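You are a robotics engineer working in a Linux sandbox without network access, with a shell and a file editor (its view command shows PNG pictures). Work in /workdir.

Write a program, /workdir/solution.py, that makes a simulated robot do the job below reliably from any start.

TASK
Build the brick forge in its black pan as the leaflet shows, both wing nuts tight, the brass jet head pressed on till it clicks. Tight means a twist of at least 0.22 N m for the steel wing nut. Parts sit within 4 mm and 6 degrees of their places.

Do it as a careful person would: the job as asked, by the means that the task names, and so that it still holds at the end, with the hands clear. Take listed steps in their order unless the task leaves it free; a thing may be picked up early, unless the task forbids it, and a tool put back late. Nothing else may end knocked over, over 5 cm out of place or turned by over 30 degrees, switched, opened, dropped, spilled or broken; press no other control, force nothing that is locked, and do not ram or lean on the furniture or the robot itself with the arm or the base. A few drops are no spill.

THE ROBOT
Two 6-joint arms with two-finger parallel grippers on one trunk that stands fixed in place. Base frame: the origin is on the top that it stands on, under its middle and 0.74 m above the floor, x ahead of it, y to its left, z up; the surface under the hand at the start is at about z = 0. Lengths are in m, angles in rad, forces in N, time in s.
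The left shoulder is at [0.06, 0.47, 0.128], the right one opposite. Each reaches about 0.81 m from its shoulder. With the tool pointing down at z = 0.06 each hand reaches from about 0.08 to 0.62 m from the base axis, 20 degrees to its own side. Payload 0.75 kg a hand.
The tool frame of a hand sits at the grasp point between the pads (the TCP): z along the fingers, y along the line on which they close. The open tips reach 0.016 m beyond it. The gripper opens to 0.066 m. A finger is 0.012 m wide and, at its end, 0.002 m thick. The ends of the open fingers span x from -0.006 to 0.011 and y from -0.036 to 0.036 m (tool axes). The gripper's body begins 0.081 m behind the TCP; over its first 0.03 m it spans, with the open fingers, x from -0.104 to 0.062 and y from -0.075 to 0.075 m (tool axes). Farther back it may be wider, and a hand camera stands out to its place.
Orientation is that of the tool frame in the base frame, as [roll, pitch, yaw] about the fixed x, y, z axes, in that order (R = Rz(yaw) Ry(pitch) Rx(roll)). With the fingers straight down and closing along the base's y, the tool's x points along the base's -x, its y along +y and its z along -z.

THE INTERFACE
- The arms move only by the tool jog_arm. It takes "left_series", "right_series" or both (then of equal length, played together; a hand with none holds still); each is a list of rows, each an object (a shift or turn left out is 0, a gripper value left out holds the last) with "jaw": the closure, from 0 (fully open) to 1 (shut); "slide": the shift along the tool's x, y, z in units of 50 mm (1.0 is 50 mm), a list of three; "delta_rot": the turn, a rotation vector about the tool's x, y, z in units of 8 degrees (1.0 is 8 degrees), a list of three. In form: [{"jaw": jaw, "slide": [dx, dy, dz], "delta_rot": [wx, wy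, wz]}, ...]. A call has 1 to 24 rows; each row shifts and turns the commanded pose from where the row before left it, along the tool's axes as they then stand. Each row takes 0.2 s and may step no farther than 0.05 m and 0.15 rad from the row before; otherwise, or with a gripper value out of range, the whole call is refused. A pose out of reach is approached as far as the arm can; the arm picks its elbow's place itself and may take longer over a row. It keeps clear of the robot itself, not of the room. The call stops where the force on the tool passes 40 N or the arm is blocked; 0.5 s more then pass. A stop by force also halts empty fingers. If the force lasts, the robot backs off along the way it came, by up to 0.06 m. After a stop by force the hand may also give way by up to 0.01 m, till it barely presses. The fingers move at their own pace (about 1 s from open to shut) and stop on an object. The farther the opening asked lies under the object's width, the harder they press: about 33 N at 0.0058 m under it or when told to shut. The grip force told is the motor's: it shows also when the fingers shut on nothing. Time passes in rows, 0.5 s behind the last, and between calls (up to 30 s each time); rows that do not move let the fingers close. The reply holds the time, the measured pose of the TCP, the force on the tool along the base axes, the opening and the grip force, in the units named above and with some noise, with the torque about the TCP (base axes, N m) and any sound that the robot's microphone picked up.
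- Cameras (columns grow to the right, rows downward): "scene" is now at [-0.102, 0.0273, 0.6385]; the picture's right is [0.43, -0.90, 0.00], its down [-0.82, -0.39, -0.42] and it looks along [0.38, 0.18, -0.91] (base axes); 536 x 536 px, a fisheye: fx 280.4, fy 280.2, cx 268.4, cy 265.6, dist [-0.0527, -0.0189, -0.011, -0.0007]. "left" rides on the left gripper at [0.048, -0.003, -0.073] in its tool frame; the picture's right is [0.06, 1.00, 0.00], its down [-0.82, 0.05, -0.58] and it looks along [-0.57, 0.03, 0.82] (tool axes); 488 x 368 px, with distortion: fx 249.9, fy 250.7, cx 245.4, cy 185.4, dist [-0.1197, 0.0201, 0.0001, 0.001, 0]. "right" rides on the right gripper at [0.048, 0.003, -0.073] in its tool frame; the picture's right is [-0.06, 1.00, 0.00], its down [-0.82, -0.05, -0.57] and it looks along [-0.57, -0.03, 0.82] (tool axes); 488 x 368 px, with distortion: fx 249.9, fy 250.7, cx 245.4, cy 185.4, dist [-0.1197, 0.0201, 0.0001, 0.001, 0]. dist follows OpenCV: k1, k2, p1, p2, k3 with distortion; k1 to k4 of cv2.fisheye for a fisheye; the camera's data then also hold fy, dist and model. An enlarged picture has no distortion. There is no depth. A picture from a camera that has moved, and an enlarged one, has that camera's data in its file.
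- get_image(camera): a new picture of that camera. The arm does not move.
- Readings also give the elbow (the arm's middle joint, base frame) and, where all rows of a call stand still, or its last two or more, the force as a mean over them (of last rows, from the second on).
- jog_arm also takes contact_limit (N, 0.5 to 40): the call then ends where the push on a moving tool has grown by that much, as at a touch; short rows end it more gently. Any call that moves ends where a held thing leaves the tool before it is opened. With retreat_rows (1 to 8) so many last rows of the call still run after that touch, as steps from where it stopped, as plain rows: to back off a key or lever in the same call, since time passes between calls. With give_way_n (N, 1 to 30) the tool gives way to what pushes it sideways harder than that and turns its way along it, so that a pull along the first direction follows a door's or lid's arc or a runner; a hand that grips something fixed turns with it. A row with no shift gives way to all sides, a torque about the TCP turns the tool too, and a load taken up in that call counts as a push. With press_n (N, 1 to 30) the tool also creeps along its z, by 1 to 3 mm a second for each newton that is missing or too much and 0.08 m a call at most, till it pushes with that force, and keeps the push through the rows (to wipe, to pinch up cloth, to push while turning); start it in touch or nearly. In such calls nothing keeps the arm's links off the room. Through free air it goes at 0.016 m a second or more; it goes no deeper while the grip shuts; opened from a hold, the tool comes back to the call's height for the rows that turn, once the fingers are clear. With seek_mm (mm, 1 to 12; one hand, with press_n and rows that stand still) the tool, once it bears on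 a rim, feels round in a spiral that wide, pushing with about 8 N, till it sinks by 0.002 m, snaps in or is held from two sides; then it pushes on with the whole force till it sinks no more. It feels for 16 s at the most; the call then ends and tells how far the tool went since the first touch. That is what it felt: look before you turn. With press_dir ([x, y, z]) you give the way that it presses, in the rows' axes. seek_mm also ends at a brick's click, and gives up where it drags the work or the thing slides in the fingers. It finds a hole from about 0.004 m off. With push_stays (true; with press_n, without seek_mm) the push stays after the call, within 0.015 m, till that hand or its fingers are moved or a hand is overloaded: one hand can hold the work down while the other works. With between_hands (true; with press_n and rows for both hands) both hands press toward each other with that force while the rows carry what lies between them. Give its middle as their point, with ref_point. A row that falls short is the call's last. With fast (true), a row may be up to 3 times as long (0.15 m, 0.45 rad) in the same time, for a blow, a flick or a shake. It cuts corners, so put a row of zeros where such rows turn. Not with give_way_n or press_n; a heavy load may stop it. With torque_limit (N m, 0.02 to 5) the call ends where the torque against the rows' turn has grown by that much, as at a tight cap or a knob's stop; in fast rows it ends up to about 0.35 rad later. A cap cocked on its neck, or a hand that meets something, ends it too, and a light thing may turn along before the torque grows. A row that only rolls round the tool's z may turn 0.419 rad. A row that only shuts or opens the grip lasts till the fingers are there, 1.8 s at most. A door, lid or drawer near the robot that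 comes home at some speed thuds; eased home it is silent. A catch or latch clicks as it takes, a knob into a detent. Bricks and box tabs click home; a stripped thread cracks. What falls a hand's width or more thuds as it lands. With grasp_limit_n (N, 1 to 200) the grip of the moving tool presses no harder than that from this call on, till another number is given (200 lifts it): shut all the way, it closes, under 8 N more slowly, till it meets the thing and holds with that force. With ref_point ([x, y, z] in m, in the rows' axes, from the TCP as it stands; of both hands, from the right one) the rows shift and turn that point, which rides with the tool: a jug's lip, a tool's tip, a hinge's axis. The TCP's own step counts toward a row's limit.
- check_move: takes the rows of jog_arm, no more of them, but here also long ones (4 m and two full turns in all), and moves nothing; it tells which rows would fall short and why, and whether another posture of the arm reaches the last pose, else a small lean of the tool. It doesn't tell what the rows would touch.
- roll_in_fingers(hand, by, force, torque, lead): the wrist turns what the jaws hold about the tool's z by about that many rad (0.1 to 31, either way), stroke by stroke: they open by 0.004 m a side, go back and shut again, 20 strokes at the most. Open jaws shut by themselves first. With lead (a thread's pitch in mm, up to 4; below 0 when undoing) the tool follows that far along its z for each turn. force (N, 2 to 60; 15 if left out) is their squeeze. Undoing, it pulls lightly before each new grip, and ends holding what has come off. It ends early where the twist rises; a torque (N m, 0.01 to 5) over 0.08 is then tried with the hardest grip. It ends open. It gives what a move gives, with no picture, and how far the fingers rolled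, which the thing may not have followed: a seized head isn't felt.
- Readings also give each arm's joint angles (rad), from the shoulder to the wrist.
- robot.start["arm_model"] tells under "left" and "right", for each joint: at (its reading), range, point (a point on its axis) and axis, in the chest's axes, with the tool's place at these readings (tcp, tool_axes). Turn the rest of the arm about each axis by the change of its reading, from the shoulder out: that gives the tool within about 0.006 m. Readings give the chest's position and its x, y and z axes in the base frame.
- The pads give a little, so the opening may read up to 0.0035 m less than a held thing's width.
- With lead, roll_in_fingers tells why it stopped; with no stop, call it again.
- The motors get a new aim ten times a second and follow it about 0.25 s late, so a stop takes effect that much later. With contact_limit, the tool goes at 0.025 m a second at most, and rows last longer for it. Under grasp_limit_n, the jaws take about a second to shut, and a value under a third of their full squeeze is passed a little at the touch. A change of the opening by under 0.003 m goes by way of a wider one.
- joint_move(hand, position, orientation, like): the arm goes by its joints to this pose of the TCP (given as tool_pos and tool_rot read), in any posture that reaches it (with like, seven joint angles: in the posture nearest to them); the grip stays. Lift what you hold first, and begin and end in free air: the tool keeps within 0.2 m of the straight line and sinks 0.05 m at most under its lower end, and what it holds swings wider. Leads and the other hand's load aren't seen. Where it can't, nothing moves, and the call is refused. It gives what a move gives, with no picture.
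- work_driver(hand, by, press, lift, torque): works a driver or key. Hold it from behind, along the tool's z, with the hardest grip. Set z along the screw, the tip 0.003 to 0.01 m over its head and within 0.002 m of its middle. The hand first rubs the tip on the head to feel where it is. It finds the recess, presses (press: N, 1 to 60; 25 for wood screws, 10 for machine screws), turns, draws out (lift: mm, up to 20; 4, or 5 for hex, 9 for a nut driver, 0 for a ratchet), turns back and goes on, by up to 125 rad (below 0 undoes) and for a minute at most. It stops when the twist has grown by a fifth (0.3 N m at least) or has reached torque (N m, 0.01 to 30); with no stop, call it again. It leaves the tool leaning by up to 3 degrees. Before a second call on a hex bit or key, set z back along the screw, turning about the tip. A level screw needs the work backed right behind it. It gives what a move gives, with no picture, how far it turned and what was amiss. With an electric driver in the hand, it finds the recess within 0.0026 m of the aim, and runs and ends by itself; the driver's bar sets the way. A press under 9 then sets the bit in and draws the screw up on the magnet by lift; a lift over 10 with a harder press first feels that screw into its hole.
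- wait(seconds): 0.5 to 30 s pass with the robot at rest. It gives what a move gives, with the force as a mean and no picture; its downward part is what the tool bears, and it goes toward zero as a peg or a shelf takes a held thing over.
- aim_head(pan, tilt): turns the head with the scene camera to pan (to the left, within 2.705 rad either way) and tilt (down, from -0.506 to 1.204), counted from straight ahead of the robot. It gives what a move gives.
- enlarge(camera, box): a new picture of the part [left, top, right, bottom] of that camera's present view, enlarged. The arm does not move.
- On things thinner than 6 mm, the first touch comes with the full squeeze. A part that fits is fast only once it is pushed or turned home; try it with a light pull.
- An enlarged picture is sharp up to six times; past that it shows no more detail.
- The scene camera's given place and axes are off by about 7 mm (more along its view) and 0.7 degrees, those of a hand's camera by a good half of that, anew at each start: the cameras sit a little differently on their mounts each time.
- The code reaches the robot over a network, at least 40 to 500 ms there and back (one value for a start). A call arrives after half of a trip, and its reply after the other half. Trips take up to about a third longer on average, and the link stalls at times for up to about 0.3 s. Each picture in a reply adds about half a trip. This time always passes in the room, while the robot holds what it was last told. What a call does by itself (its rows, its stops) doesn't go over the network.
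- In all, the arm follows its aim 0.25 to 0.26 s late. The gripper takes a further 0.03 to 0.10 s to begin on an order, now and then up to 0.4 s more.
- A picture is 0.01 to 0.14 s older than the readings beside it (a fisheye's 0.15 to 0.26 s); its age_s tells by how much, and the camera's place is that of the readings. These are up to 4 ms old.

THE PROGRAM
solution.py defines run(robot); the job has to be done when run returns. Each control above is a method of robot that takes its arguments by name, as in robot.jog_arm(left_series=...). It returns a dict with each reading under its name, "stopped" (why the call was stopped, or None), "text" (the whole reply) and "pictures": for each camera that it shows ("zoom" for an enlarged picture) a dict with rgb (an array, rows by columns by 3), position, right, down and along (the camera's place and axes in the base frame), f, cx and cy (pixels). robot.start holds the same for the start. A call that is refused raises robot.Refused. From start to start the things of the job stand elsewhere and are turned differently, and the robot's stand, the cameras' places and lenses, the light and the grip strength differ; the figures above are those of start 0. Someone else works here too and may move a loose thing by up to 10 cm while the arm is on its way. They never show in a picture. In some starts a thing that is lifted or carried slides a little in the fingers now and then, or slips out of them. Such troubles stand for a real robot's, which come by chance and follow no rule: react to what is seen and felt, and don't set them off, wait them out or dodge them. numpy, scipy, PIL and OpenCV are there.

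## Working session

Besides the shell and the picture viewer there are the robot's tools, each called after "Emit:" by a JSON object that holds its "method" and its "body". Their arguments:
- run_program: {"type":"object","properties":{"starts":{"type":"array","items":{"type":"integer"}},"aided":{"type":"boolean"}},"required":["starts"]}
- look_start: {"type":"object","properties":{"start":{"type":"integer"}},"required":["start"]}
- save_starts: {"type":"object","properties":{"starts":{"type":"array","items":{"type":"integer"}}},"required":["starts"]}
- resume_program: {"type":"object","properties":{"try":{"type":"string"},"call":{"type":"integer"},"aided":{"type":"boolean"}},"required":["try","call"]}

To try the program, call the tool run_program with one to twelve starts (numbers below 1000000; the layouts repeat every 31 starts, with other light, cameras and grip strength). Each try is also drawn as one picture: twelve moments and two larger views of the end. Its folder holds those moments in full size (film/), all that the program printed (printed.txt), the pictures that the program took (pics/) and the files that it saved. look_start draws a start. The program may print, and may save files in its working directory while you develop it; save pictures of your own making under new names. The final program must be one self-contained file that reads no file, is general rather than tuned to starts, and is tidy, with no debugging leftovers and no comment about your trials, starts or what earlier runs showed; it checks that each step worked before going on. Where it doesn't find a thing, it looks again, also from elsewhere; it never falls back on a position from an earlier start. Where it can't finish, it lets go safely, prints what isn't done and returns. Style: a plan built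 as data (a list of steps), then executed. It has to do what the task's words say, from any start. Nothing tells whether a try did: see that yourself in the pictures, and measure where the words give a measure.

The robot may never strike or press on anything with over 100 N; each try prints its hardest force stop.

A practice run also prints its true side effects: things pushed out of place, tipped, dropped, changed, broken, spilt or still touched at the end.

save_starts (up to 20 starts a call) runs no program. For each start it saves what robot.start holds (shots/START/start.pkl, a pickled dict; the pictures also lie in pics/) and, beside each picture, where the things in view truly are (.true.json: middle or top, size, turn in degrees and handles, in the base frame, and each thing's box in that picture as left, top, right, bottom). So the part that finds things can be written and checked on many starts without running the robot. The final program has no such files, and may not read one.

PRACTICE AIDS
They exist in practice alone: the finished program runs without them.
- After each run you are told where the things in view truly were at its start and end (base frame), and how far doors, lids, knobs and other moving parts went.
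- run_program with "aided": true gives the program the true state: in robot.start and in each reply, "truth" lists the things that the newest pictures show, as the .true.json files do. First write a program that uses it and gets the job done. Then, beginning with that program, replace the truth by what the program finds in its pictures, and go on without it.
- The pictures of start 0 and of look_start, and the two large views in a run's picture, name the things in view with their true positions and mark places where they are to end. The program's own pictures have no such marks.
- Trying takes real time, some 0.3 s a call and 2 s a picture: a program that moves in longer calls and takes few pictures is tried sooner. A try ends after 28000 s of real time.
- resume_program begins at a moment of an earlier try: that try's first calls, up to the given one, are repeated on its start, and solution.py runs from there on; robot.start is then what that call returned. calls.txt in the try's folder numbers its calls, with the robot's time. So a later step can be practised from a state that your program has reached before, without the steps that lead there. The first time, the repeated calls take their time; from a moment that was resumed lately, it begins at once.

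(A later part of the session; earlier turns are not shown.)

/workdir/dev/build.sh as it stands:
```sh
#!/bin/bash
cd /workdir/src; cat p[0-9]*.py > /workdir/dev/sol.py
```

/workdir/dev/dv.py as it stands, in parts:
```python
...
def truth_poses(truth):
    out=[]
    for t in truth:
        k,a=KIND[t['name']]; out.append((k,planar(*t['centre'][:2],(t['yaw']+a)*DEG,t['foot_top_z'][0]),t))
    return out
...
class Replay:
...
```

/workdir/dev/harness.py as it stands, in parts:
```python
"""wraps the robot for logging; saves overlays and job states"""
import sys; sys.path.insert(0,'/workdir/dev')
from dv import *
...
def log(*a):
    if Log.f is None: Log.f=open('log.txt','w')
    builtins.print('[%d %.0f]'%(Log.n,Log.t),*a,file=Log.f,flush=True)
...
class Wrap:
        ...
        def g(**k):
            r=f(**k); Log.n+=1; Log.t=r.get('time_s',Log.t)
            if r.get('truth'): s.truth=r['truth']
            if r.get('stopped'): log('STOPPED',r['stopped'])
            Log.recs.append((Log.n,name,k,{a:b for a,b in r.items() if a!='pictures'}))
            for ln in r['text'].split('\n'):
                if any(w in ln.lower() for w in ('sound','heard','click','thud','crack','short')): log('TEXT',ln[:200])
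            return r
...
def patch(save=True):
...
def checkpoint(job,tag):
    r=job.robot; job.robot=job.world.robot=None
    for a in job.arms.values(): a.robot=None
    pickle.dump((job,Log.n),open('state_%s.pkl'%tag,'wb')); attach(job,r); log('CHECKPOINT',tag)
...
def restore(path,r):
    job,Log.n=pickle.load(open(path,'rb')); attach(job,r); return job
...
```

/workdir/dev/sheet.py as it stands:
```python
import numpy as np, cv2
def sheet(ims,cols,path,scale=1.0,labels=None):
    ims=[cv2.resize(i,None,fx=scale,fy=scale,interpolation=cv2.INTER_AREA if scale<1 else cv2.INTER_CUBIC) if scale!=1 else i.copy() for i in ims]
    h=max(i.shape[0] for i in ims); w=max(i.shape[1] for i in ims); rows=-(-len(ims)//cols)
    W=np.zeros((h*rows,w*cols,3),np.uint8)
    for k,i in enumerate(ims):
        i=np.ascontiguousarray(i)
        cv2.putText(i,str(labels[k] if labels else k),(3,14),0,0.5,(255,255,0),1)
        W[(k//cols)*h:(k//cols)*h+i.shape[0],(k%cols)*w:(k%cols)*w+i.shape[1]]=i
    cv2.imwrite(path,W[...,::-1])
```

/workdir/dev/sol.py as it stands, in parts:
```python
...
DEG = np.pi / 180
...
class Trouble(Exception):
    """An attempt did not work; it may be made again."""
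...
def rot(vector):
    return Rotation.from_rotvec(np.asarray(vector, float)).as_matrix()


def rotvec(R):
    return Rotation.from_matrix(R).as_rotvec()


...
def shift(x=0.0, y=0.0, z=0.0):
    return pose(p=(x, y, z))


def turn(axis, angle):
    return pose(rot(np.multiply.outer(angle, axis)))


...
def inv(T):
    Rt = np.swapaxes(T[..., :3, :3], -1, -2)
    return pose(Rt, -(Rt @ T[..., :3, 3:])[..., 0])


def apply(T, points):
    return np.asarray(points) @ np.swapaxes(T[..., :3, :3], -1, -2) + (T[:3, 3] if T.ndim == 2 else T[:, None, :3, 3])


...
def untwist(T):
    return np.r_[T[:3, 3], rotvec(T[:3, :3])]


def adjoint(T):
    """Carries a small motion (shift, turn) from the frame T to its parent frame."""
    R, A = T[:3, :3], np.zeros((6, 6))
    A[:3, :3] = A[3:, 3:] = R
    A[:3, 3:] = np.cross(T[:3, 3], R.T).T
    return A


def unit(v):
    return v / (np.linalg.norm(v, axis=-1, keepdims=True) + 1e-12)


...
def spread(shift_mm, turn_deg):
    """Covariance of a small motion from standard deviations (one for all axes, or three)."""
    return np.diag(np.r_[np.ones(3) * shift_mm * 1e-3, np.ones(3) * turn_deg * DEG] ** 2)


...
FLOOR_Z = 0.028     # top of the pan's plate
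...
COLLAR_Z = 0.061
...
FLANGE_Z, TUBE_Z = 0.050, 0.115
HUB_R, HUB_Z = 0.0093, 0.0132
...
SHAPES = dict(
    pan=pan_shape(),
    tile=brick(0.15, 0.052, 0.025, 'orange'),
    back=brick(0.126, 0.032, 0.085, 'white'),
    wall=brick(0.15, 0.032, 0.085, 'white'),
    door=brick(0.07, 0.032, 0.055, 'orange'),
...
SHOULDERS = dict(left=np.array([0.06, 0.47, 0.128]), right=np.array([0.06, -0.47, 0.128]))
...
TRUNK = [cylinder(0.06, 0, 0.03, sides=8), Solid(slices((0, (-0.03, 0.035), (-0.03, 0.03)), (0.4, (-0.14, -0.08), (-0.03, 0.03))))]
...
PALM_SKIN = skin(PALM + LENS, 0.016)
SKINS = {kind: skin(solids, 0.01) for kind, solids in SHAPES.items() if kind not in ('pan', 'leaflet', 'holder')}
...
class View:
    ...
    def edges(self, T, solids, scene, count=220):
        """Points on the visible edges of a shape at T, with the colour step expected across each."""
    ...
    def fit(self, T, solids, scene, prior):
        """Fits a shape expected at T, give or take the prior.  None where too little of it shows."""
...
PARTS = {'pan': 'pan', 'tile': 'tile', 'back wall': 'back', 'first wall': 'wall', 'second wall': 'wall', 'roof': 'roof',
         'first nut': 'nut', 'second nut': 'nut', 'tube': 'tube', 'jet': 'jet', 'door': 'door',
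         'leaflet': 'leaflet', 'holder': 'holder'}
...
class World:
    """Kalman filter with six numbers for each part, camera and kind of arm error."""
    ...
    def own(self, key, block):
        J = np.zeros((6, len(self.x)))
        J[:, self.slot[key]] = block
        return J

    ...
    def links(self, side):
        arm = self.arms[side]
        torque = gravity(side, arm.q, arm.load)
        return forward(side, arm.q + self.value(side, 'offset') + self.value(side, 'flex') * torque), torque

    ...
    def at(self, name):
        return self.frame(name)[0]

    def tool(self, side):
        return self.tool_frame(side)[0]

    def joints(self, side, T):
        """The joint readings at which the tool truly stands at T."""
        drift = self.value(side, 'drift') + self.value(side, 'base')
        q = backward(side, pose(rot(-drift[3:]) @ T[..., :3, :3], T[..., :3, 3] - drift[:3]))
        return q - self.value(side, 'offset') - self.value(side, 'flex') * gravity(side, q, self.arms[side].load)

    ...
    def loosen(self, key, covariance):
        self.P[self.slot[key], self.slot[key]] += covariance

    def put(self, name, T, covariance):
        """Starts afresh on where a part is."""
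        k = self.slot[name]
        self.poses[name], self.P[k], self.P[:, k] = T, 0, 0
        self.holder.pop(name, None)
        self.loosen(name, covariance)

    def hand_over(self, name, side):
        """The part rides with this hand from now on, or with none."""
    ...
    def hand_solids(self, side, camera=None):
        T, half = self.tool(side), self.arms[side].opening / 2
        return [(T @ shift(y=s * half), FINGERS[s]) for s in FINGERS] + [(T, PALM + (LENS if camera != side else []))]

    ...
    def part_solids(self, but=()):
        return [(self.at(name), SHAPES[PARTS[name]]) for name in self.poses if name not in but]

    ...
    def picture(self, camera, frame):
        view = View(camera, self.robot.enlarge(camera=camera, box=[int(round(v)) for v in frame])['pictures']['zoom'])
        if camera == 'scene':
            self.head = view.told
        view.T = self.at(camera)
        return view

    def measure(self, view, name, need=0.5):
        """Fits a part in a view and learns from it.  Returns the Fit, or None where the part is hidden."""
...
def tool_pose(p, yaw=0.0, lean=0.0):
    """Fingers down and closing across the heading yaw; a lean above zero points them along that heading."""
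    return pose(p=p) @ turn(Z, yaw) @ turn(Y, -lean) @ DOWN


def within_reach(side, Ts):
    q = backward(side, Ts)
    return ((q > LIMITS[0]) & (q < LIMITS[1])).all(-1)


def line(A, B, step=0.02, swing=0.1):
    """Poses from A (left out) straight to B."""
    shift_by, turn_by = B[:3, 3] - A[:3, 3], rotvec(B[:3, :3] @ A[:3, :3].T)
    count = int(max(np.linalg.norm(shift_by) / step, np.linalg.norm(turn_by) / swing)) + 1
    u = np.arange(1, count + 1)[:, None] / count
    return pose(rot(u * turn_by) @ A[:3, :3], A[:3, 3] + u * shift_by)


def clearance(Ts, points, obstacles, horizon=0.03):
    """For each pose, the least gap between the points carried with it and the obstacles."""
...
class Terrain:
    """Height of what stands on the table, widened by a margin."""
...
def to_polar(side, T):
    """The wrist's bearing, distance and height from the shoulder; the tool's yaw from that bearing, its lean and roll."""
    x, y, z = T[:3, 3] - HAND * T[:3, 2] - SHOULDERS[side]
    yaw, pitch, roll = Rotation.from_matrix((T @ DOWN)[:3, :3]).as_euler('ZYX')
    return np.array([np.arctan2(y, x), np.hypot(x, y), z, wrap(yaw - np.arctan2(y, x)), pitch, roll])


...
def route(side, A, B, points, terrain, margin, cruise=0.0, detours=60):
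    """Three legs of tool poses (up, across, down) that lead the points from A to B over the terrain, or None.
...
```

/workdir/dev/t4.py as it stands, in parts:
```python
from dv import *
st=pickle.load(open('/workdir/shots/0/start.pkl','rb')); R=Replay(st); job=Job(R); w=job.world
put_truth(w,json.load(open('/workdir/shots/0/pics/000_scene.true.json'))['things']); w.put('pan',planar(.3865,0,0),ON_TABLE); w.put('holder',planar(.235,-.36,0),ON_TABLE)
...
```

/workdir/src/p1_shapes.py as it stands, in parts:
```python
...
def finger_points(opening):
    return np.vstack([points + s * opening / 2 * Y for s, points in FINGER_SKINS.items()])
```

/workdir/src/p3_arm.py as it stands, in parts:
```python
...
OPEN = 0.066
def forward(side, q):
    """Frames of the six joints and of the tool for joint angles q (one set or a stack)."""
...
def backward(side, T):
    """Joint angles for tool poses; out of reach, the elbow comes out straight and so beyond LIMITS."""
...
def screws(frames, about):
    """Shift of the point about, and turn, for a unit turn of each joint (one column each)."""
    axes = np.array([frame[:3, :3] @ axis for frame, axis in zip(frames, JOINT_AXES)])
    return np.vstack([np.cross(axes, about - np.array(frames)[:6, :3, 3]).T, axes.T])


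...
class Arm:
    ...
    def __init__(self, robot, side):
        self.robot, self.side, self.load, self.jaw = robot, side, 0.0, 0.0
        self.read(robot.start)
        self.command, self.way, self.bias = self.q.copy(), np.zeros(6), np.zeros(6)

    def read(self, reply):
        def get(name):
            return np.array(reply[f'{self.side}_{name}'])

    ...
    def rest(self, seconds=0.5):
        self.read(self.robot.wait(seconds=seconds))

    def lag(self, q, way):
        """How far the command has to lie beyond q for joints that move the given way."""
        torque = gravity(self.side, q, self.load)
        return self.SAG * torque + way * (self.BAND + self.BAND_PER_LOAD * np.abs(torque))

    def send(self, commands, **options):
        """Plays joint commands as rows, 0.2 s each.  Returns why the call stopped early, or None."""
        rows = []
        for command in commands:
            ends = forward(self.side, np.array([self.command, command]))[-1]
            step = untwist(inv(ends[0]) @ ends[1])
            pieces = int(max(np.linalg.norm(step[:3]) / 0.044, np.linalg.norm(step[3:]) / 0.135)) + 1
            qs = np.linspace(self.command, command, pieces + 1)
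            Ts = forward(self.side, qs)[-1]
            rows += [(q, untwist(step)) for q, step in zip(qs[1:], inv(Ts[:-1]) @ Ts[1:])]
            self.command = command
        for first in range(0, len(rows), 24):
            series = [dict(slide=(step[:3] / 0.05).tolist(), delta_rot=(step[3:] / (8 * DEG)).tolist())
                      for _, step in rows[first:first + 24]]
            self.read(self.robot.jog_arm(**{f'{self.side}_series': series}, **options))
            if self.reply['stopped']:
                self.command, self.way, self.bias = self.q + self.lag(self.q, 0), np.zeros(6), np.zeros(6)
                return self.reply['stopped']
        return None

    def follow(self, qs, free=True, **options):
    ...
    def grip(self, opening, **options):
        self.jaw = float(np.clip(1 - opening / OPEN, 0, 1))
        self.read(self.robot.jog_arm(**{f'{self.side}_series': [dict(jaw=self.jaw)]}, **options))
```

View /tmp/a.png

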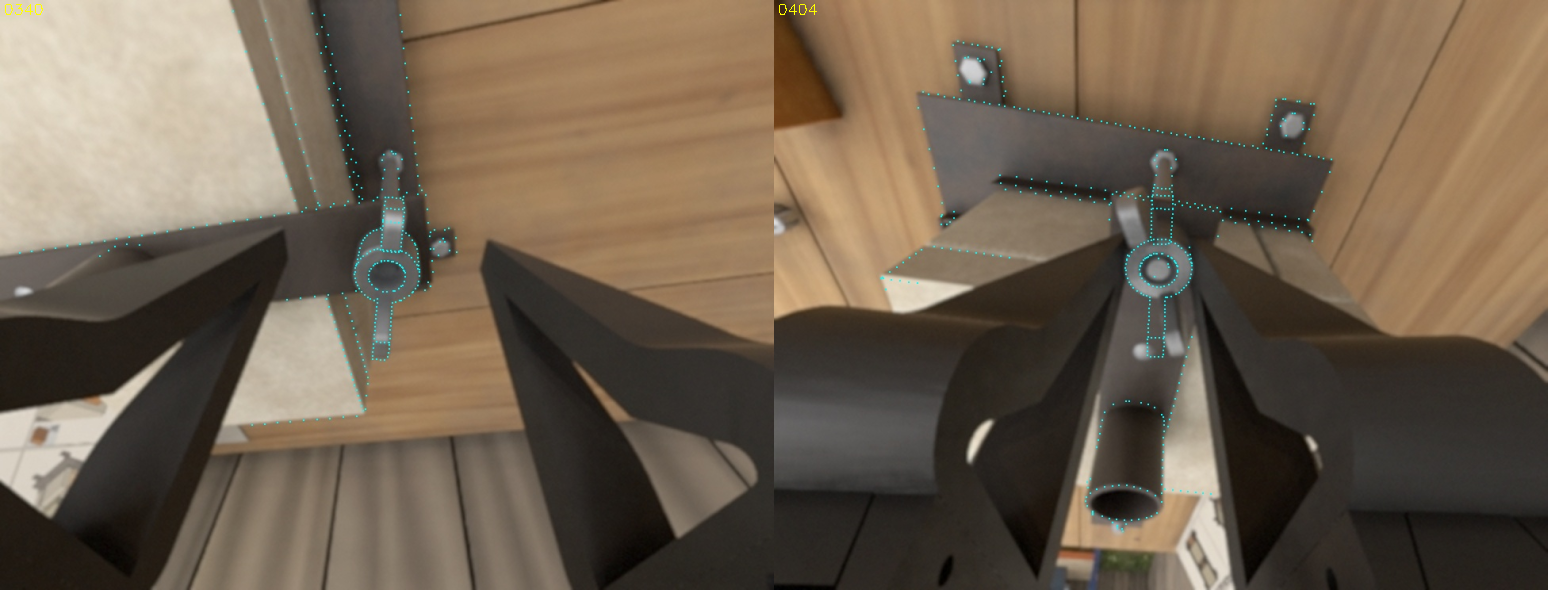

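```bash
cd /workdir; cp src/p7_job.py dev/p7_old.txt; python3 - <<'EOF'
p='src/p3_arm.py'; s=open(p).read()
s=s.replace("""        self.command, self.way, self.bias = self.q.copy(), np.zeros(6), np.zeros(6)

    def read""","""        self.command, self.way, self.bias, self.synced = self.q.copy(), np.zeros(6), np.zeros(6), True

    def read""")
s=s.replace("""            self.read(self.robot.jog_arm(**{f'{self.side}_series': series}, **options))
            if self.reply['stopped']:
                self.command, self.way, self.bias = self.q + self.lag(self.q, 0), np.zeros(6), np.zeros(6)
                return self.reply['stopped']
        return None
""","""            if self.jog(series, **options):
                return self.reply['stopped']
        return None

    def jog(self, series, **options):
        \"\"\"One call.  A stop or a press leaves the robot with a command that can only be guessed.\"\"\"
        self.read(self.robot.jog_arm(**{f'{self.side}_series': series}, **options))
        if self.reply['stopped'] or 'press_n' in options:
            self.command, self.way, self.bias, self.synced = self.q + self.lag(self.q, 0), np.zeros(6), np.zeros(6), False
        return self.reply['stopped']

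    def sync(self):
        \"\"\"Makes the guessed command the robot's own.  The hand has to be in free air.\"\"\"
        if not self.synced:
            self.command, self.bias, self.synced = self.q + self.lag(self.q, self.way), np.zeros(6), True
            T = forward(self.side, self.command)[-1]
            self.read(self.robot.joint_move(hand=self.side, position=T[:3, 3].tolist(),
                                            orientation=Rotation.from_matrix(T[:3, :3]).as_euler('xyz').tolist(),
                                            like=list(self.reply[f'{self.side}_joint angles'])))

    def roll(self, angle, step=0.4, **options):
        \"\"\"Turns the last joint alone; above zero it tightens.\"\"\"
        rows = int(abs(angle) / step) + 1
        self.command = self.command + np.r_[np.zeros(5), angle]
        return self.jog([dict(delta_rot=[0, 0, float(angle / rows / (8 * DEG))])] * rows, **options)
""")
s=s.replace("""        self.read(self.robot.jog_arm(**{f'{self.side}_series': [dict(jaw=self.jaw)]}, **options))""","""        self.jog([dict(jaw=self.jaw)], **options)""")
open(p,'w').write(s)
EOF
cat > src/p7_job.py <<'EOF'
# ---------------------------------------------------------------- looking, moving, picking

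# width between the pads, height of the TCP over the part's foot, shifts along the part, mass, turns that leave it the same
Kind = namedtuple('Kind', 'width grip_z shifts mass symmetry')
KINDS = dict(tile=Kind(0.052, 0.026, (0,), 0.2, 2), back=Kind(0.032, 0.075, (0,), 0.25, 2),
             wall=Kind(0.032, 0.075, (0, -0.008, -0.016), 0.3, 2), door=Kind(0.032, 0.054, (0,), 0.1, 2),
             roof=Kind(0.0284, 0.048, (0,), 0.45, 2), nut=Kind(2 * HUB_R, 0.0195, (0,), 0.03, 2),
             tube=Kind(0.021, 0.097, (0,), 0.1, 12), jet=Kind(0.03, 0.024, (0,), 0.1, 12))

# A part of this kind goes to the pose place in the frame of the part base.  It comes by way of lead @ place,
# and would first meet a rim at the height touch over its place.  The hand may lean by the angles leans.
Step = namedtuple('Step', 'title action kind base place lead touch leans',
                  defaults=(np.array([0, 10, 20, 27, 34, 41, -15, -27, -34]) * DEG,))
# One way to do a step: the part, the hand, the tool's pose in the part's frame, and the place with the part's turn.
Task = namedtuple('Task', 'cost name side tool base place lead touch')

HOVER = 0.06
PARKED = {side: tool_pose(p + (0.22, 0.04 * np.sign(p[1]), 0.19), np.sign(p[1]) * 0.18) for side, p in SHOULDERS.items()}
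ON_TABLE = spread(np.array([3, 3, 0.2]), np.array([0.1, 0.1, 2]))
SLIDE = spread(np.array([4, 0.2, 4]), np.array([0.7, 5, 1.0]))


class Job:
    def __init__(self, robot):
        self.robot, self.world = robot, World(robot)
        self.arms, self.lens = self.world.arms, robot.start['pictures']['scene']
        self.placed = ['pan']

    # ---- looking

    def scene_view(self, points, least=90):
        """An enlarged picture of the scene camera that holds these points."""
        lens, Q = self.lens, apply(inv(self.world.at('scene')), points)
        angle = np.arctan2(np.hypot(Q[:, 0], Q[:, 1]), Q[:, 2])
        radius = lens['f'] * angle * np.polyval(np.r_[lens['dist'][::-1], 1], angle ** 2)
        pixels = unit(Q[:, :2]) * radius[:, None] + (lens['cx'], lens['cy'])
        middle, half = (pixels.max(0) + pixels.min(0)) / 2, max(np.ptp(pixels, axis=0).max() + 12, least) / 2
        return self.world.picture('scene', np.r_[middle - half, middle + half])

    def hand_view(self, side):
        return self.world.picture(side, (0, 0, 488, 368))

    def outline(self, name):
        return apply(self.world.at(name), np.vstack([solid.edges[0] for solid in SHAPES[PARTS[name]]]))

    def study(self, view, names):
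        """Measures the named parts in a view; returns the fits of those that show."""
        fits = {name: self.world.measure(view, name) for name in names}
        return {name: fit for name, fit in fits.items() if fit}

    def look(self, side, name, also=()):
        """Looks at a part with this hand's camera and the scene camera.  Tells whether it is where expected."""
        fixed = [other for other in self.placed if other != name]
        fits = [self.study(self.hand_view(side), fixed + [name]).get(name)]
        view = self.scene_view(np.vstack([self.outline(n) for n in (name, *also)]))
        fits.append(self.study(view, fixed + [name]).get(name))
        fits = [fit for fit in fits if fit]
        return bool(fits) and sum(fit.count * (fit.share - 0.5) for fit in fits) > 0

    def calibrate(self, side):
        """Learns the errors of an arm and its camera from looks at the pan."""
        centre = self.world.at('pan')[:3, 3]
        bearing = np.arctan2(*(centre - SHOULDERS[side])[1::-1])
        for swing, lean in ((-70, 0), (0, 15), (70, 0)):
            yaw = bearing + swing * DEG
            p = centre - rot(bearing * Z) @ X * 0.09 - rot(yaw * Z) @ X * 0.07 + 0.2 * Z
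            self.travel(side, tool_pose(p, yaw, lean * DEG), margin=0.04)
            self.study(self.hand_view(side), self.placed)

    # ---- moving

    def obstacles(self, side, but=()):
        other = next(key for key in self.arms if key != side)
        return [(np.eye(4), TRUNK)] + self.world.part_solids(but) + self.world.hand_solids(other)

    def held(self, side):
        return [name for name, holder in self.world.holder.items() if holder == side]

    def carried_points(self, side):
        return np.vstack([finger_points(self.arms[side].opening), PALM_SKIN]
                         + [apply(self.world.poses[name], SKINS[PARTS[name]]) for name in self.held(side)])

    def follow(self, side, Ts, **options):
        stopped = self.arms[side].follow(self.world.joints(side, Ts), **options)
        if stopped:
            raise Trouble(f'the {side} arm was {stopped}')

    def travel(self, side, goal, margin=0.015):
        """Takes the hand, and what it holds, over and around everything to the tool pose goal."""
        self.arms[side].sync()
        held, start = self.held(side), self.world.tool(side)
        for room in (margin, margin / 2):
            terrain = Terrain(self.obstacles(side, held), room)
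            legs = route(side, start, goal, self.carried_points(side), terrain, room, 0 if held else 0.15)
            if legs:
                break
        else:
            raise Trouble(f'no way for the {side} hand')
        for leg in legs:
            if np.abs(leg[-1] - self.world.tool(side)).max() > 0.004 or len(leg) > 2:
                self.follow(side, leg)

    def park(self, side):
        if np.linalg.norm(self.world.tool(side)[:3, 3] - PARKED[side][:3, 3]) > 0.06:
            self.travel(side, PARKED[side], margin=0.03)

    def foot(self, side):
        """Points in the tool's frame that matter most when the hand goes down: the held part's foot, or the fingertips."""
        for name in self.held(side):
            x, y, _ = SHAPES[PARTS[name]][0].half
            return apply(self.world.poses[name], [(a * x, b * y, 0) for a in (-0.8, 0.8) for b in (-0.8, 0.8)])
        return np.array([(x, y, 0.01) for x in (-0.02, 0.02) for y in (-0.02, 0.02)])

    def miss(self, side, goal):
        """How far the foot is from its place at the tool pose goal; height counts less."""
        foot = self.foot(side)
        return np.linalg.norm((apply(goal, foot) - apply(self.world.tool(side), foot)) * (1, 1, 0.3), axis=1).max()

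    def nudge(self, side, goal, free=True):
        """A short move of the foot toward goal with the least travel of the joints, sparing the sticky shoulder."""
        arm, T, frames = self.arms[side], self.world.tool(side), self.world.links(side)[0]
        here, there = apply(T, self.foot(side)), apply(goal, self.foot(side))
        weights = np.r_[np.tile((0.5, 0.5, 0.3), 4), np.full(3, 0.06)]
        A = weights[:, None] * np.vstack([screws(frames, p)[:3] for p in here] + [screws(frames, 0 * Z)[3:]])
        b = weights * np.r_[(there - here).ravel(), rotvec(goal[:3, :3] @ T[:3, :3].T)]
        damping = np.full(6, 0.02 ** 2)
        change = np.linalg.solve(A.T @ A + np.diag(damping), A.T @ b)
        if -0.3 * DEG < change[1] * arm.way[1] < 0:
            damping[1] = 1e3
            change = np.linalg.solve(A.T @ A + np.diag(damping), A.T @ b)
        rows = int(np.abs(there - here).max() / 0.003) + 1
        stopped = arm.follow(np.linspace(arm.q, arm.q + change, rows + 1)[1:], free)
        if stopped:
            raise Trouble(f'the {side} arm was {stopped}')

    def bring(self, side, goal, tolerance, tries=8):
        """Moves the tool straight to goal and corrects it until the foot is there."""
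        if np.abs(goal - self.world.tool(side)).max() > 0.012:
            self.follow(side, line(self.world.tool(side), goal, 0.01))
        for _ in range(tries):
            if self.miss(side, goal) < tolerance:
                return
            self.nudge(side, goal)

    # ---- choosing a grasp

    def grasps(self, step):
        """Tool poses in the part's frame, and their costs."""
        spec = KINDS[step.kind]
        yaws = np.arange(0, 360, 30 if step.kind in ('roof', 'tube', 'jet') else 180) * DEG
        options = list(itertools.product(yaws, step.leans, spec.shifts))
        return (np.array([turn(Z, yaw) @ tool_pose((dx * np.sign(lean), 0, spec.grip_z), 0, lean) for yaw, lean, dx in options]),
                np.array([abs(lean) + (lean < 0) * 0.5 - 15 * dx for _, lean, dx in options]))

    def rate(self, side, Ts, opening, obstacles):
        """Cost of standing at each tool pose: it grows near obstacles and limits, and is infinite at them."""
        q, cost = backward(side, Ts), np.full(len(Ts), np.inf)
        k = np.flatnonzero(within_reach(side, Ts))
        if len(k):
            gap = np.minimum(clearance(Ts[k], finger_points(opening), obstacles),
                             clearance(Ts[k], PALM_SKIN, obstacles) - 0.006)
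            cost[k] = (np.where(gap < 0.001, np.inf, np.maximum(0.01 - gap, 0) * 150)
                       + np.maximum(0.75 - q[k, 2], 0) * 3 + np.maximum(np.abs(q[k, 5]) - 2.5, 0))
        return cost

    def choose(self, step, name, source):
        """The best Task that takes the part from the pose source to the step's place, or None."""
        spec, base, tasks = KINDS[step.kind], self.world.at(step.base), []
        tools, costs = self.grasps(step)
        obstacles = [(np.eye(4), TRUNK)] + self.world.part_solids([name])
        for side in self.arms:
            taking = costs + np.max([self.rate(side, source @ tools @ shift(z=-back), min(spec.width + 0.02, OPEN), obstacles)
                                     for back in (0, HOVER)], 0)
            k = np.flatnonzero(np.isfinite(taking))
            for i in range(spec.symmetry if len(k) else 0):
                place = step.place @ turn(Z, 2 * np.pi * i / spec.symmetry)
                stops = base @ place @ tools[k], base @ step.lead @ place @ tools[k]
                total = taking[k] + np.max([self.rate(side, Ts, spec.width + 0.008, obstacles)
                                            for Ts in (*stops, stops[0] @ shift(z=-0.04))], 0)
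                tasks += [Task(cost, name, side, tools[j], step.base, place, step.lead, step.touch)
                          for cost, j in zip(total, k) if np.isfinite(cost)]
        terrain = Terrain(obstacles, 0.009) if tasks else None
        for task in sorted(tasks, key=lambda task: task.cost)[:12]:
            points = np.vstack([finger_points(spec.width), PALM_SKIN, apply(inv(task.tool), SKINS[step.kind])])
            if route(task.side, source @ task.tool, base @ task.lead @ task.place @ task.tool, points, terrain, 0.009):
                return task
        return None

    # ---- picking and setting down

    def pick(self, task):
        world, name, side = self.world, task.name, task.side
        arm, spec = self.arms[side], KINDS[PARTS[name]]
        for other in self.arms:
            if other != side:
                self.park(other)
        arm.grip(min(spec.width + 0.02, OPEN))
        self.travel(side, world.at(name) @ task.tool @ shift(z=-HOVER))
        if not self.look(side, name):
            raise Trouble(f'the {name} is not where it was')
        for back, tolerance in ((0.045, 0.002), (0.015, 0.0015), (0, 0.001)):
            self.bring(side, world.at(name) @ task.tool @ shift(z=-back), tolerance)
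        self.close_on(task)
        self.follow(side, line(world.tool(side), shift(z=0.015) @ world.tool(side), 0.005))
        self.check_hold(task)

    def close_on(self, task):
        arm, spec = self.arms[task.side], KINDS[PARTS[task.name]]
        arm.grip(0)
        arm.rest()
        if not -0.005 < arm.opening - spec.width < 0.003:
            raise Trouble(f'the fingers did not close on the {task.name}')
        self.world.hand_over(task.name, task.side)
        self.world.loosen(task.name, spread(1.2, 1.0))
        arm.load = spec.mass

    def check_hold(self, task, also=()):
        """Measures anew how the part sits between the pads."""
        name, A = task.name, adjoint(inv(self.world.poses[task.name]))
        self.world.loosen(name, A @ SLIDE @ A.T)
        if self.arms[task.side].opening < KINDS[PARTS[name]].width - 0.006 or not self.look(task.side, name, also):
            raise Trouble(f'the {name} is not in the hand')

    def tool_for(self, task, by=np.eye(4)):
        """The tool pose that has the held part at its place, moved by a motion in the frame of its base."""
        return self.world.at(task.base) @ by @ task.place @ inv(self.world.poses[task.name])

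    def offset(self, task):
        """The shift of the part's middle from its place, and the turn, in the axes of the place."""
        middle = shift(*SHAPES[PARTS[task.name]][0].middle)
        error = untwist(inv(self.world.at(task.base) @ task.place @ middle) @ self.world.at(task.name) @ middle)
        return error[:3], error[3:]

    def carry(self, task):
        self.travel(task.side, self.tool_for(task, task.lead))
        self.check_hold(task, ['pan'])

    def lower(self, task, press=0.002):
        """Lines the held part up over its place and lets it down until it bears."""
        side = task.side
        self.bring(side, self.tool_for(task, task.lead), 0.002)
        self.bring(side, self.tool_for(task, shift(z=task.touch + 0.01)), 0.001)
        self.look(side, task.name, ['pan'])
        self.bring(side, self.tool_for(task, shift(z=task.touch + 0.004)), 0.0006)
        self.follow(side, line(self.world.tool(side), self.tool_for(task, shift(z=-press)), 0.003), free=False)

    def let_go(self, task, opening):
        self.arms[task.side].grip(opening)
        self.arms[task.side].load = 0
        self.world.hand_over(task.name, None)

    def release(self, task, back=0.05):
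        world, side = self.world, task.side
        self.let_go(task, KINDS[PARTS[task.name]].width + 0.008)
        self.arms[side].rest()
        world.loosen(task.name, spread(2, 2))
        self.follow(side, line(world.tool(side), world.tool(side) @ shift(z=-back), 0.008))


EOF
bash dev/build.sh; cat > dev/t7.py <<'EOF'
from dv import *
import harness
st=pickle.load(open('/workdir/shots/0/start.pkl','rb')); R=Replay(st)
job=harness.restore('/workdir/runs/009_start0/state_roof.pkl',R); w=job.world
def show(step,name):
    t=time.time(); g=job.choose(step,name,w.at(name))
    if not g: print(name,None,time.time()-t); return
    T=w.at(g.base)@g.place@g.tool
    print(name,round(time.time()-t,1),g.cost,g.side,to_polar(g.side,T)[3:]/DEG,backward(g.side,T),clearance(T[None],finger_points(KINDS[step.kind].width+.008),w.part_solids([name]))*1e3)
show(Step('','','tube','roof',shift(z=COLLAR_Z-FLANGE_Z),shift(z=.07),.05),'tube')
w.put('tube',w.at('roof')@shift(z=COLLAR_Z-FLANGE_Z),ON_TABLE)
show(Step('','','jet','tube',shift(z=TUBE_Z-.01),shift(z=.03),.01),'jet')
w.put('jet',w.at('tube')@shift(z=TUBE_Z-.01),ON_TABLE)
for a in (8,10,12,14,16,18,20,24):
    tip=shift(-.129+.01*np.tan(a*DEG),0,FLOOR_Z)@turn(Y,-a*DEG)@shift(.016,0,0)@turn(Z,np.pi/2)
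    print(a,end=' '); show(Step('','','door','pan',tip,shift(-.008,0,.03),.01),'door')
EOF
cd dev; python3 t7.py
```

```text
tube 2.3 0.5934119456780721 right [ 41.95 -34.24  -1.01] [ 0.84  0.43  1.1   0.41  1.16 -0.8 ] [28.71]
jet 2.4 1.2822738198993338 left [ -6.44 -27.21   0.95] [-0.96  0.47  0.9  -0.04  1.31  0.11] [8.52]
8 door None 0.5154111385345459
10 door None 0.5924828052520752
12 door None 0.4182274341583252
14 door None 0.40735292434692383
16 door None 0.4194974899291992
18 door 0.5 1.1100492555712604 left [-16.7    0.08  17.97] [-1.28  0.52  1.33  0.32  1.22  0.19] [2.6]
20 door 0.5 0.6413101372367392 left [-15.78   0.08  19.97] [-1.3   0.52  1.35  0.36  1.2   0.16] [5.72]
24 door 0.5 0.0 left [-13.95   0.08  23.97] [-1.33  0.51  1.38  0.44  1.18  0.09] [12.05]
```

```bash
cd /workdir; sed -i 's/door=Kind(0.032, 0.054,/door=Kind(0.032, 0.060,/' src/p7_job.py; bash dev/build.sh; (cd dev; python3 t7.py | tail -8); cat > solution.py <<'EOF'
import sys; sys.path.insert(0,'/workdir/dev')
from harness import *
patch()
def tr(robot,key):
    log('TRUTH',[(t['centre'],t['yaw'],t['tilt'],t['foot_top_z']) for t in robot.truth if key in t['name']])
def off(job,t): log('off',t.name,job.offset(t)[0]*1e3,job.offset(t)[1]/DEG)
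@guarded
def run(robot):
    job=restore('/workdir/runs/009_start0/state_roof.pkl',robot); w=job.world
    for a in job.arms.values(): a.rest(); a.synced=False
    t=job.choose(Step('','','tube','roof',shift(z=COLLAR_Z-FLANGE_Z),shift(z=.07),.05),'tube',w.at('tube')); log(t.side)
    job.pick(t); job.carry(t); tr(robot,'tube'); job.lower(t); off(job,t); job.release(t); job.look(t.side,t.name,['pan']); off(job,t); tr(robot,'tube'); job.placed.append('tube')
    checkpoint(job,'tube')
    a=17
    tip=shift(-.129+.01*np.tan(a*DEG),0,FLOOR_Z)@turn(Y,-a*DEG)@shift(.016,0,0)@turn(Z,np.pi/2)
    t=job.choose(Step('','','door','pan',tip,shift(-.008,0,.03),.01),'door',w.at('door')); log(t.side)
    job.pick(t); job.carry(t); tr(robot,'door'); job.lower(t); off(job,t); job.look(t.side,t.name,['pan']); tr(robot,'door'); job.task=t; checkpoint(job,'doordown')
    job.release(t); w.loosen('door',spread(2,8)); job.look(t.side,t.name,['pan']); off(job,t); tr(robot,'door'); job.placed.append('door')
    checkpoint(job,'door')
    t=job.choose(Step('','','jet','tube',shift(z=TUBE_Z-.006),shift(z=.03),.006),'jet',w.at('jet')); log(t.side)
    job.pick(t); job.carry(t); tr(robot,'jet'); job.lower(t); off(job,t); job.look(t.side,t.name,['tube']); tr(robot,'jet'); job.task=t; checkpoint(job,'jetdown')
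    arm=job.arms[t.side]; T=job.tool_for(t)
    for k in range(1,11):
        job.follow(t.side,(shift(z=-.002-.004*k)@T)[None],free=False); off(job,t); job.hand_view(t.side); tr(robot,'jet')
        if arm.force[2]>28: break
EOF
```

```text
8 door None 0.42656755447387695
10 door None 0.5436720848083496
12 door None 0.5990521907806396
14 door None 0.6887328624725342
16 door 0.8 1.3390675729944985 left [-17.43   0.08  15.97] [-1.27  0.52  1.3   0.28  1.24  0.22] [1.07]
18 door 0.8 0.8448601839914639 left [-16.49   0.08  17.97] [-1.29  0.51  1.32  0.32  1.23  0.19] [4.37]
20 door 0.8 0.3462683952038499 left [-15.54   0.08  19.97] [-1.31  0.51  1.34  0.36  1.22  0.16] [7.69]
24 door 0.7 0.0 left [-13.66   0.08  23.97] [-1.34  0.5   1.37  0.44  1.2   0.09] [14.4]
```

Emit:
{"method": "resume_program", "body": {"try": "009_start0", "call": 248, "aided": true}}

```text
start 0: the program ran to its end; ended at 547 s after 123 calls; force stops 0; side effects: bf jet is still touched; picture: runs/016_start0/film.png
truly, at the start (base frame, m): orange hearth tile middle [0.443, 0.178, 0.013], turned 71.0 degrees; back wall brick middle [0.579, 0.315, 0.043], turned -83.0 degrees; long wall brick middle [0.308, 0.299, 0.043], turned -101.0 degrees; long wall brick middle [0.291, 0.393, 0.043], turned -93.0 degrees; orange door brick middle [0.165, 0.109, 0.028], turned 103.0 degrees; forge roof middle [0.355, -0.26, 0.031], turned 173.0 degrees; burner tube middle [0.168, -0.312, 0.058], turned -127.0 degrees; steel wing nut middle [0.117, 0.005, 0.013], turned 21.0 degrees; steel wing nut middle [0.027, 0.262, 0.013], turned -72.0 degrees; brass jet head middle [0.233, -0.058, 0.027], turned -38.0 degrees; leaflet middle [0.601, -0.355, 0.133], turned -91.0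 degrees
truly, at the end (base frame, m): orange hearth tile middle [0.369, 0.001, 0.041], turned 90.0 degrees; long wall brick middle [0.37, -0.047, 0.071], turned -90.0 degrees; long wall brick middle [0.369, 0.048, 0.071], turned -90.0 degrees; orange door brick middle [0.271, 0.0, 0.058], turned 90.0 degrees; forge roof middle [0.386, 0.0, 0.144], turned -90.0 degrees; burner tube middle [0.388, -0.001, 0.18], turned 1.0 degrees; steel wing nut middle [0.117, 0.005, 0.013], turned 21.0 degrees; steel wing nut middle [0.027, 0.262, 0.013], turned -72.0 degrees; brass jet head middle [0.39, -0.002, 0.249], turned -61.0 degrees; leaflet middle [0.601, -0.355, 0.133], turned -91.0 degrees
cpu 35 sim 547 calls 371
```

```bash
cd /workdir; cat runs/016_start0/log.txt | cut -c1-200
```

```text
[250 377] right
[254 390]   mv right 35 err [-0.8, -1.3, 1.1, 0.2, -0.1, -0.1] F [0.6, 3.3, 0.2] 
[255 391]   mv right 2 err [-0.1, 0.7, -1.0, -0.1, -0.0, 0.0] F [-0.5, -1.6, 1.1] 
[256 391] look right | tube 0.78/125 [-1.0, -1.2, -0.4, -0.1, 0.2, 0.2]
[257 391] look scene | tube 0.69/40 
[258 393]   mv right 2 err [0.3, 0.2, -0.6, -0.0, -0.2, 0.3] F [-0.3, 1.0, 1.2] 
[259 395]   mv right 4 err [0.2, 1.0, -0.2, -0.2, 0.0, 0.2] F [0.8, -0.5, 1.9] 
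[260 396]   mv right 2 err [0.7, -0.3, -0.3, -0.3, -0.0, 0.1] F [0.6, 0.4, 2.2] 
[263 399]   mv right 4 err [-0.7, 1.9, 1.3, 0.7, 0.3, 0.1] F [1.2, -0.1, -4.6] 
[264 399] look right | tube 0.62/125 [-0.1, -2.6, 3.8, 0.6, 0.2, -0.9]
[265 399] look scene | tube 0.74/29 
[267 412]   mv right 47 err [-0.1, -1.1, 1.7, 0.2, 0.1, 0.0] F [-5.0, -5.7, -5.7] 
[268 412] look right | roof 1.00/55 [-0.4, 0.2, -1.5, -0.1, 0.4, -0.2] | tube 0.56/140 [0.9, 3.2, 1.5, 2.8, -0.8, -1.0]
[269 412] look scene | pan 0.75/212  | tile 0.67/65  | first wall 0.58/41  | second wall 0.72/44  | roof 0.75/176  | tube 0.65/105 [-0.6, -2.2, -1.6, -2.4, -0.1, 0.8]
[269 412] TRUTH [([0.385, 0.002, 0.247], 1.0, 2, [0.189, 0.305])]
[270 415]   mv right 1 err [0.1, 0.4, -0.9, -0.0, 0.2, -0.1] F [-6.3, -5.8, -4.8] 
[271 416]   mv right 4 err [0.1, 1.0, -1.2, -0.1, -0.0, 0.0] F [1.3, 1.2, 0.7] 
[272 416] look right | roof 0.99/57  | tube 0.56/135 
[273 416] look scene | pan 0.75/223  | tile 0.64/68  | first wall 0.60/40  | second wall 0.60/50  | roof 0.75/175  | tube 0.67/99 
[274 418]   mv right 1 err [0.3, -0.4, 0.5, 0.3, -0.1, 0.0] F [7.3, 8.3, 2.7] 
[275 423]   mv right 19 err [0.1, -0.3, -4.0, -0.3, 0.3, -0.1] F [5.1, 6.3, 1.8] contact
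[275 423] off tube [0.25 0.56 1.91] [ 0.29 -0.26  0.13]
[278 427]   mv right 7 err [1.0, -0.4, 0.1, -0.2, 0.2, -0.2] F [0.2, 1.0, -2.1] 
[279 427] look right | roof 0.90/79  | tube 0.71/117 [-0.9, -5.4, -1.7, -1.9, 1.0, -0.4]
[280 427] look scene | pan 0.78/274  | tile 0.66/68  | first wall 0.54/40  | second wall 0.44/49  | roof 0.72/212  | tube 0.60/113 [-0.0, 2.8, -1.1, 0.2, -0.1, 0.4]
[280 427] off tube [ 0.43 -0.89 -2.17] [-1.36  0.53  0.03]
[280 427] TRUTH [([0.387, 0.0, 0.18], 1.0, 0, [0.122, 0.237])]
[280 427] CHECKPOINT tube
[280 427] left
[281 431]   mv right 2 err [0.5, -0.1, -0.1, -0.3, -0.0, -0.2] F [-4.7, -4.5, -3.9] 
[283 441]   mv right 45 err [1.1, -1.1, 0.2, 0.1, -0.0, 0.1] F [2.1, -0.7, -0.1] 
[284 442]   mv right 1 err [0.8, -0.3, -0.5, -0.1, -0.1, 0.5] F [-2.3, 0.8, -2.5] 
[289 457]   mv left 57 err [0.2, -1.4, 0.7, -0.1, -0.2, 0.2] F [-1.1, 5.0, -1.6] 
[290 458]   mv left 3 err [1.0, 1.2, -2.0, 0.0, 0.1, -0.1] F [0.2, 0.2, 2.9] 
[291 458] look left | pan 0.80/76 [1.1, 0.1, 1.1, 0.0, -0.1, -0.0] | first wall 0.99/24  | door 0.85/139 
[292 458] look scene | pan 0.84/35  | door 0.63/88 
[293 461]   mv left 2 err [0.2, 0.4, -1.0, -0.0, -0.1, -0.1] F [0.2, -0.6, 2.6] 
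[294 462]   mv left 4 err [-1.1, -0.1, -0.1, 0.2, 0.1, 0.1] F [-0.8, -0.5, 1.5] 
[295 463]   mv left 2 err [-0.1, 0.2, -0.4, 0.1, 0.1, 0.0] F [0.0, -1.1, 2.1] 
[298 467]   mv left 4 err [1.9, -2.2, 5.9, -1.0, -0.3, -0.1] F [0.2, -0.3, -5.8] 
[299 467] look left | pan 0.79/33  | door 0.70/210 [0.9, -0.6, 1.3, -1.2, -0.4, 0.0]
[300 467] look scene | door 0.73/51 
[301 470]   mv left 1 err [0.2, -0.4, 1.8, -0.3, -0.1, -0.0] F [0.1, -0.1, -6.1] 
[302 473]   mv left 12 err [0.1, -1.8, -1.3, 0.3, -0.3, -0.3] F [-1.4, 6.6, -4.9] 
[303 474]   mv left 5 err [1.0, 2.4, -0.9, 0.3, 0.2, 0.7] F [0.3, -0.8, -0.3] 
[304 474] look left | pan 0.92/19  | tile 0.74/26  | second wall 0.51/34  | roof 0.79/30  | door 0.71/187 
[305 474] look scene | pan 0.75/130  | roof 0.78/36  | door 0.69/26 
[305 474] TRUTH [([0.259, -0.003, 0.089], 89.0, 16, [0.058, 0.12])]
[306 477]   mv left 1 err [-0.4, 1.2, 0.8, 0.1, 0.3, -0.2] F [2.6, -6.0, -3.1] 
[307 479]   mv left 4 err [-0.2, -0.6, 0.1, -0.3, 0.0, -0.2] F [-0.4, 0.2, -0.9] 
[308 480]   mv left 1 err [-0.3, -0.9, 0.6, -0.3, 0.1, -0.2] F [-0.3, -1.2, 0.2] 
[309 480]   mv left 1 err [-0.3, 0.6, 0.4, 0.0, 0.1, -0.1] F [-2.1, 6.7, -2.9] 
[310 480] look left | pan 0.93/18  | tile 0.70/14  | second wall 0.58/35  | roof 0.70/22  | door 0.82/190 
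[311 480] look scene | pan 0.76/132  | roof 0.79/38  | door 0.80/22 
[312 483]   mv left 2 err [-0.6, -0.2, -0.4, 0.0, -0.2, -0.0] F [-0.7, -0.1, -0.7] 
[313 485]   mv left 6 err [-1.4, -0.3, -1.6, 0.0, 0.2, 0.2] F [0.3, -0.1, 1.2] contact
[313 485] off door [ 0.26 -1.35 -0.78] [-0.2   0.05 -0.16]
[314 485] look left | pan 0.94/27  | tile 0.78/17  | second wall 0.55/39  | roof 0.58/14  | door 0.73/192 
[315 485] look scene | pan 0.79/132  | roof 0.83/62  | tube 0.82/27  | door 0.77/18 
[315 485] TRUTH [([0.268, 0.0, 0.058], 90.0, 16, [0.027, 0.09])]
[315 485] CHECKPOINT doordown
[318 491]   mv left 7 err [-0.3, -0.4, 0.2, 0.1, 0.3, 0.1] F [0.1, -0.2, -2.9] 
[319 491] look left | pan 0.89/64  | tile 0.48/45  | first wall 0.83/15  | second wall 0.59/49  | roof 0.72/43  | door 0.92/124 [-0.7, 0.8, -2.0, 5.1, -0.2, 0.2]
[320 491] look scene | pan 0.76/129  | roof 0.97/25 
[320 491] off door [-0.48 -2.18 -3.13] [ 4.92 -0.12  0.18]
[320 491] TRUTH [([0.271, 0.0, 0.058], 90.0, 12, [0.027, 0.088])]
[320 491] CHECKPOINT door
[320 491] left
[322 499]   mv left 2 err [0.4, 0.1, 1.4, -0.1, -0.2, 0.3] F [-0.2, -0.3, -2.0] 
[323 504]   mv left 23 err [0.5, 0.8, -4.5, 0.6, 0.1, -0.1] F [-0.3, 0.0, 0.9] 
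[324 506]   mv left 5 err [-0.9, -0.4, -1.5, 0.1, -0.1, -0.0] F [-0.3, -1.1, 1.7] 
[325 506] look left | pan 0.51/101 [0.0, 0.2, 1.3, 0.0, -0.1, 0.0] | first wall 0.95/20  | roof 0.91/15  | tube 0.12/0  | door 0.90/69  | jet 0.59/85 [3.8, 1.4, 0.0, -0.0, 0.0, 0.4]
[326 506] look scene | pan 0.73/14  | tile 0.18/30  | second wall 0.30/17  | roof 0.81/18  | door 0.84/17 
[327 509]   mv left 2 err [-0.8, -2.0, 2.4, -0.6, -0.2, -0.1] F [0.2, 6.4, 0.4] 
[328 509]   mv left 1 err [0.2, 0.8, 1.2, -0.0, -0.1, 0.0] F [0.8, 2.3, 0.8] 
[329 511]   mv left 3 err [-0.9, -0.5, -0.9, -0.0, 0.0, -0.1] F [0.3, -0.3, 1.6] 
[330 512]   mv left 2 err [0.7, -0.2, 1.0, 0.0, 0.1, -0.2] F [-1.0, 5.4, 0.8] 
[333 515]   mv left 4 err [-0.1, -1.1, 3.1, -0.5, -0.0, 0.0] F [1.0, -1.6, -4.7] 
[334 515] look left | pan 0.40/48  | first wall 0.76/6  | roof 0.73/5  | jet 0.55/145 [-2.0, -2.4, -1.9, -2.6, 4.8, -0.3]
[335 515] look scene | pan 0.71/7  | tile 0.51/31  | first wall 0.44/10  | second wall 0.26/17  | roof 0.88/18  | door 0.74/5 
[336 520]   mv left 6 err [-1.0, 1.0, 1.9, -0.1, 0.1, -0.1] F [-0.1, -1.5, -3.2] 
[337 524]   mv left 17 err [-0.1, -0.9, -1.0, 0.1, 0.2, -0.1] F [4.8, -8.1, 1.9] 
[338 524] look left | roof 0.85/47 [0.1, 1.4, -1.1, 0.0, 0.1, 0.2] | tube 0.75/68  | jet 0.45/98 [0.3, 0.3, -1.2, -2.1, 2.1, 0.2]
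[339 524] look scene | pan 0.76/208  | tile 0.53/28  | first wall 0.70/29  | second wall 0.72/38  | roof 0.76/166  | tube 0.65/116  | door 0.95/89  | jet 0.96/22 [-1.1, -0.6, 1.0, 0.7, -1.3, 0.0]
[339 524] TRUTH [([0.382, 0.003, 0.291], -61.0, 7, [0.262, 0.32])]
[340 527]   mv left 1 err [2.0, 0.1, -0.7, 0.4, 0.1, 0.5] F [-3.7, 6.0, -4.9] 
[341 528]   mv left 1 err [0.1, 0.0, -0.8, -0.1, 0.0, 0.0] F [-3.7, 7.6, -5.0] 
[342 529]   mv left 2 err [0.2, 0.6, 0.3, 0.1, -0.2, -0.1] F [4.0, -8.7, 1.8] 
[343 529] look left | roof 0.88/71  | tube 0.66/72  | jet 0.64/109 [-0.0, -0.1, 0.8, 1.4, -1.7, -0.1]
[344 529] look scene | pan 0.76/214  | tile 0.47/30  | first wall 0.63/28  | second wall 0.74/39  | roof 0.74/171  | tube 0.61/99  | door 0.95/94  | jet 0.95/25 
[345 532]   mv left 1 err [2.0, -0.2, -0.7, -0.1, 0.1, -0.0] F [-4.2, 6.9, -4.5] 
[346 532]   mv left 1 err [-0.0, 0.5, -1.6, 0.1, 0.2, -0.1] F [-2.2, 2.4, -2.0] 
[347 533]   mv left 1 err [0.2, 0.5, 1.5, -0.0, 0.1, 0.0] F [-2.1, 3.5, -2.2] 
[348 534]   mv left 1 err [-0.2, -0.2, 0.1, -0.2, -0.3, 0.1] F [-1.6, 3.4, -2.1] 
[349 536]   mv left 4 err [-0.6, 0.4, 0.2, -0.2, -0.2, 0.1] F [5.6, -8.0, 1.4] contact
[349 536] off jet [ 0.6   0.43 -2.28] [-0.05  0.31 -0.05]
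[350 536] look left | roof 0.80/104  | tube 0.55/67  | jet 0.65/118 
[351 536] look scene | pan 0.91/102  | roof 0.67/183  | tube 0.61/67  | jet 0.79/40 
[351 536] TRUTH [([0.387, 0.0, 0.255], -60.0, 3, [0.227, 0.282])]
[351 536] CHECKPOINT jetdown
[352 538]   mv left 1 err [-0.2, 0.4, -3.2, 0.5, 0.0, 0.0] F [2.9, -3.7, -0.7] contact
[352 538] off jet [ 0.41 -0.05 -2.83] [-0.24 -0.43 -0.03]
[353 538] TRUTH [([0.386, 0.001, 0.254], -60.0, 3, [0.226, 0.281])]
[354 539]   mv left 1 err [-0.4, 0.7, -3.5, 0.5, 0.0, -0.1] F [-1.7, 2.6, 1.1] contact
[354 539] off jet [ 0.72 -0.02 -6.57] [-0.23 -0.44  0.08]
[355 539] TRUTH [([0.387, 0.001, 0.25], -59.0, 3, [0.222, 0.278])]
[356 540]   mv left 1 err [-0.7, 1.0, -7.1, 0.6, 0.5, 0.3] F [3.4, -6.6, 4.5] contact
[356 540] off jet [ 1.05  0.12 -6.91] [ 0.11 -0.78 -0.26]
[357 540] TRUTH [([0.387, 0.001, 0.25], -60.0, 2, [0.222, 0.277])]
[358 541]   mv left 1 err [-1.1, 1.2, -10.6, 1.0, 0.7, 0.4] F [0.3, -0.5, 8.4] contact
[358 541] off jet [ 1.48  0.38 -7.46] [ 0.14 -1.19 -0.4 ]
[359 541] TRUTH [([0.388, 0.0, 0.249], -60.0, 2, [0.222, 0.277])]
[360 542] TEXT heard: snap
[360 542]   mv left 1 err [-2.2, 1.1, -14.0, 1.3, 1.3, 0.6] F [-0.3, -0.4, 13.0] contact
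[360 542] off jet [ 1.95  1.32 -8.03] [ 0.4  -1.78 -0.57]
[361 542] TRUTH [([0.389, 0.0, 0.249], -60.0, 2, [0.221, 0.276])]
[362 543]   mv left 1 err [-2.1, 1.0, -17.8, 1.8, 1.6, 0.6] F [0.3, -0.9, 15.4] contact
[362 543] off jet [ 1.82  1.3  -8.15] [ 0.43 -2.32 -0.63]
[363 543] TRUTH [([0.389, 0.0, 0.249], -61.0, 2, [0.221, 0.276])]
[364 544]   mv left 1 err [-2.2, 1.2, -21.8, 2.1, 1.8, 0.7] F [0.6, -0.1, 15.6] contact
[364 544] off jet [ 1.97  1.31 -8.22] [ 0.49 -2.69 -0.77]
[365 544] TRUTH [([0.389, 0.0, 0.249], -61.0, 2, [0.221, 0.276])]
[366 545]   mv left 1 err [-2.5, 1.7, -25.5, 2.4, 2.2, 0.8] F [-1.4, 0.8, 15.3] contact
[366 545] off jet [ 2.6   1.34 -8.5 ] [ 0.61 -3.15 -0.8 ]
[367 545] TRUTH [([0.39, 0.0, 0.249], -61.0, 2, [0.221, 0.276])]
[368 546]   mv left 1 err [-3.3, 2.0, -29.3, 2.5, 2.5, 0.6] F [-0.4, -0.2, 19.0] contact
[368 546] off jet [ 3.25  1.79 -8.7 ] [ 0.83 -3.44 -0.67]
[369 546] TRUTH [([0.39, -0.001, 0.249], -61.0, 2, [0.221, 0.277])]
[370 547]   mv left 1 err [-3.7, 2.5, -31.1, 2.6, 2.7, 0.7] F [-1.0, -0.2, 20.3] contact
[370 547] off jet [  3.83   1.9  -10.92] [ 0.94 -3.62 -0.76]
[371 547] TRUTH [([0.39, -0.002, 0.249], -61.0, 2, [0.221, 0.277])]
```

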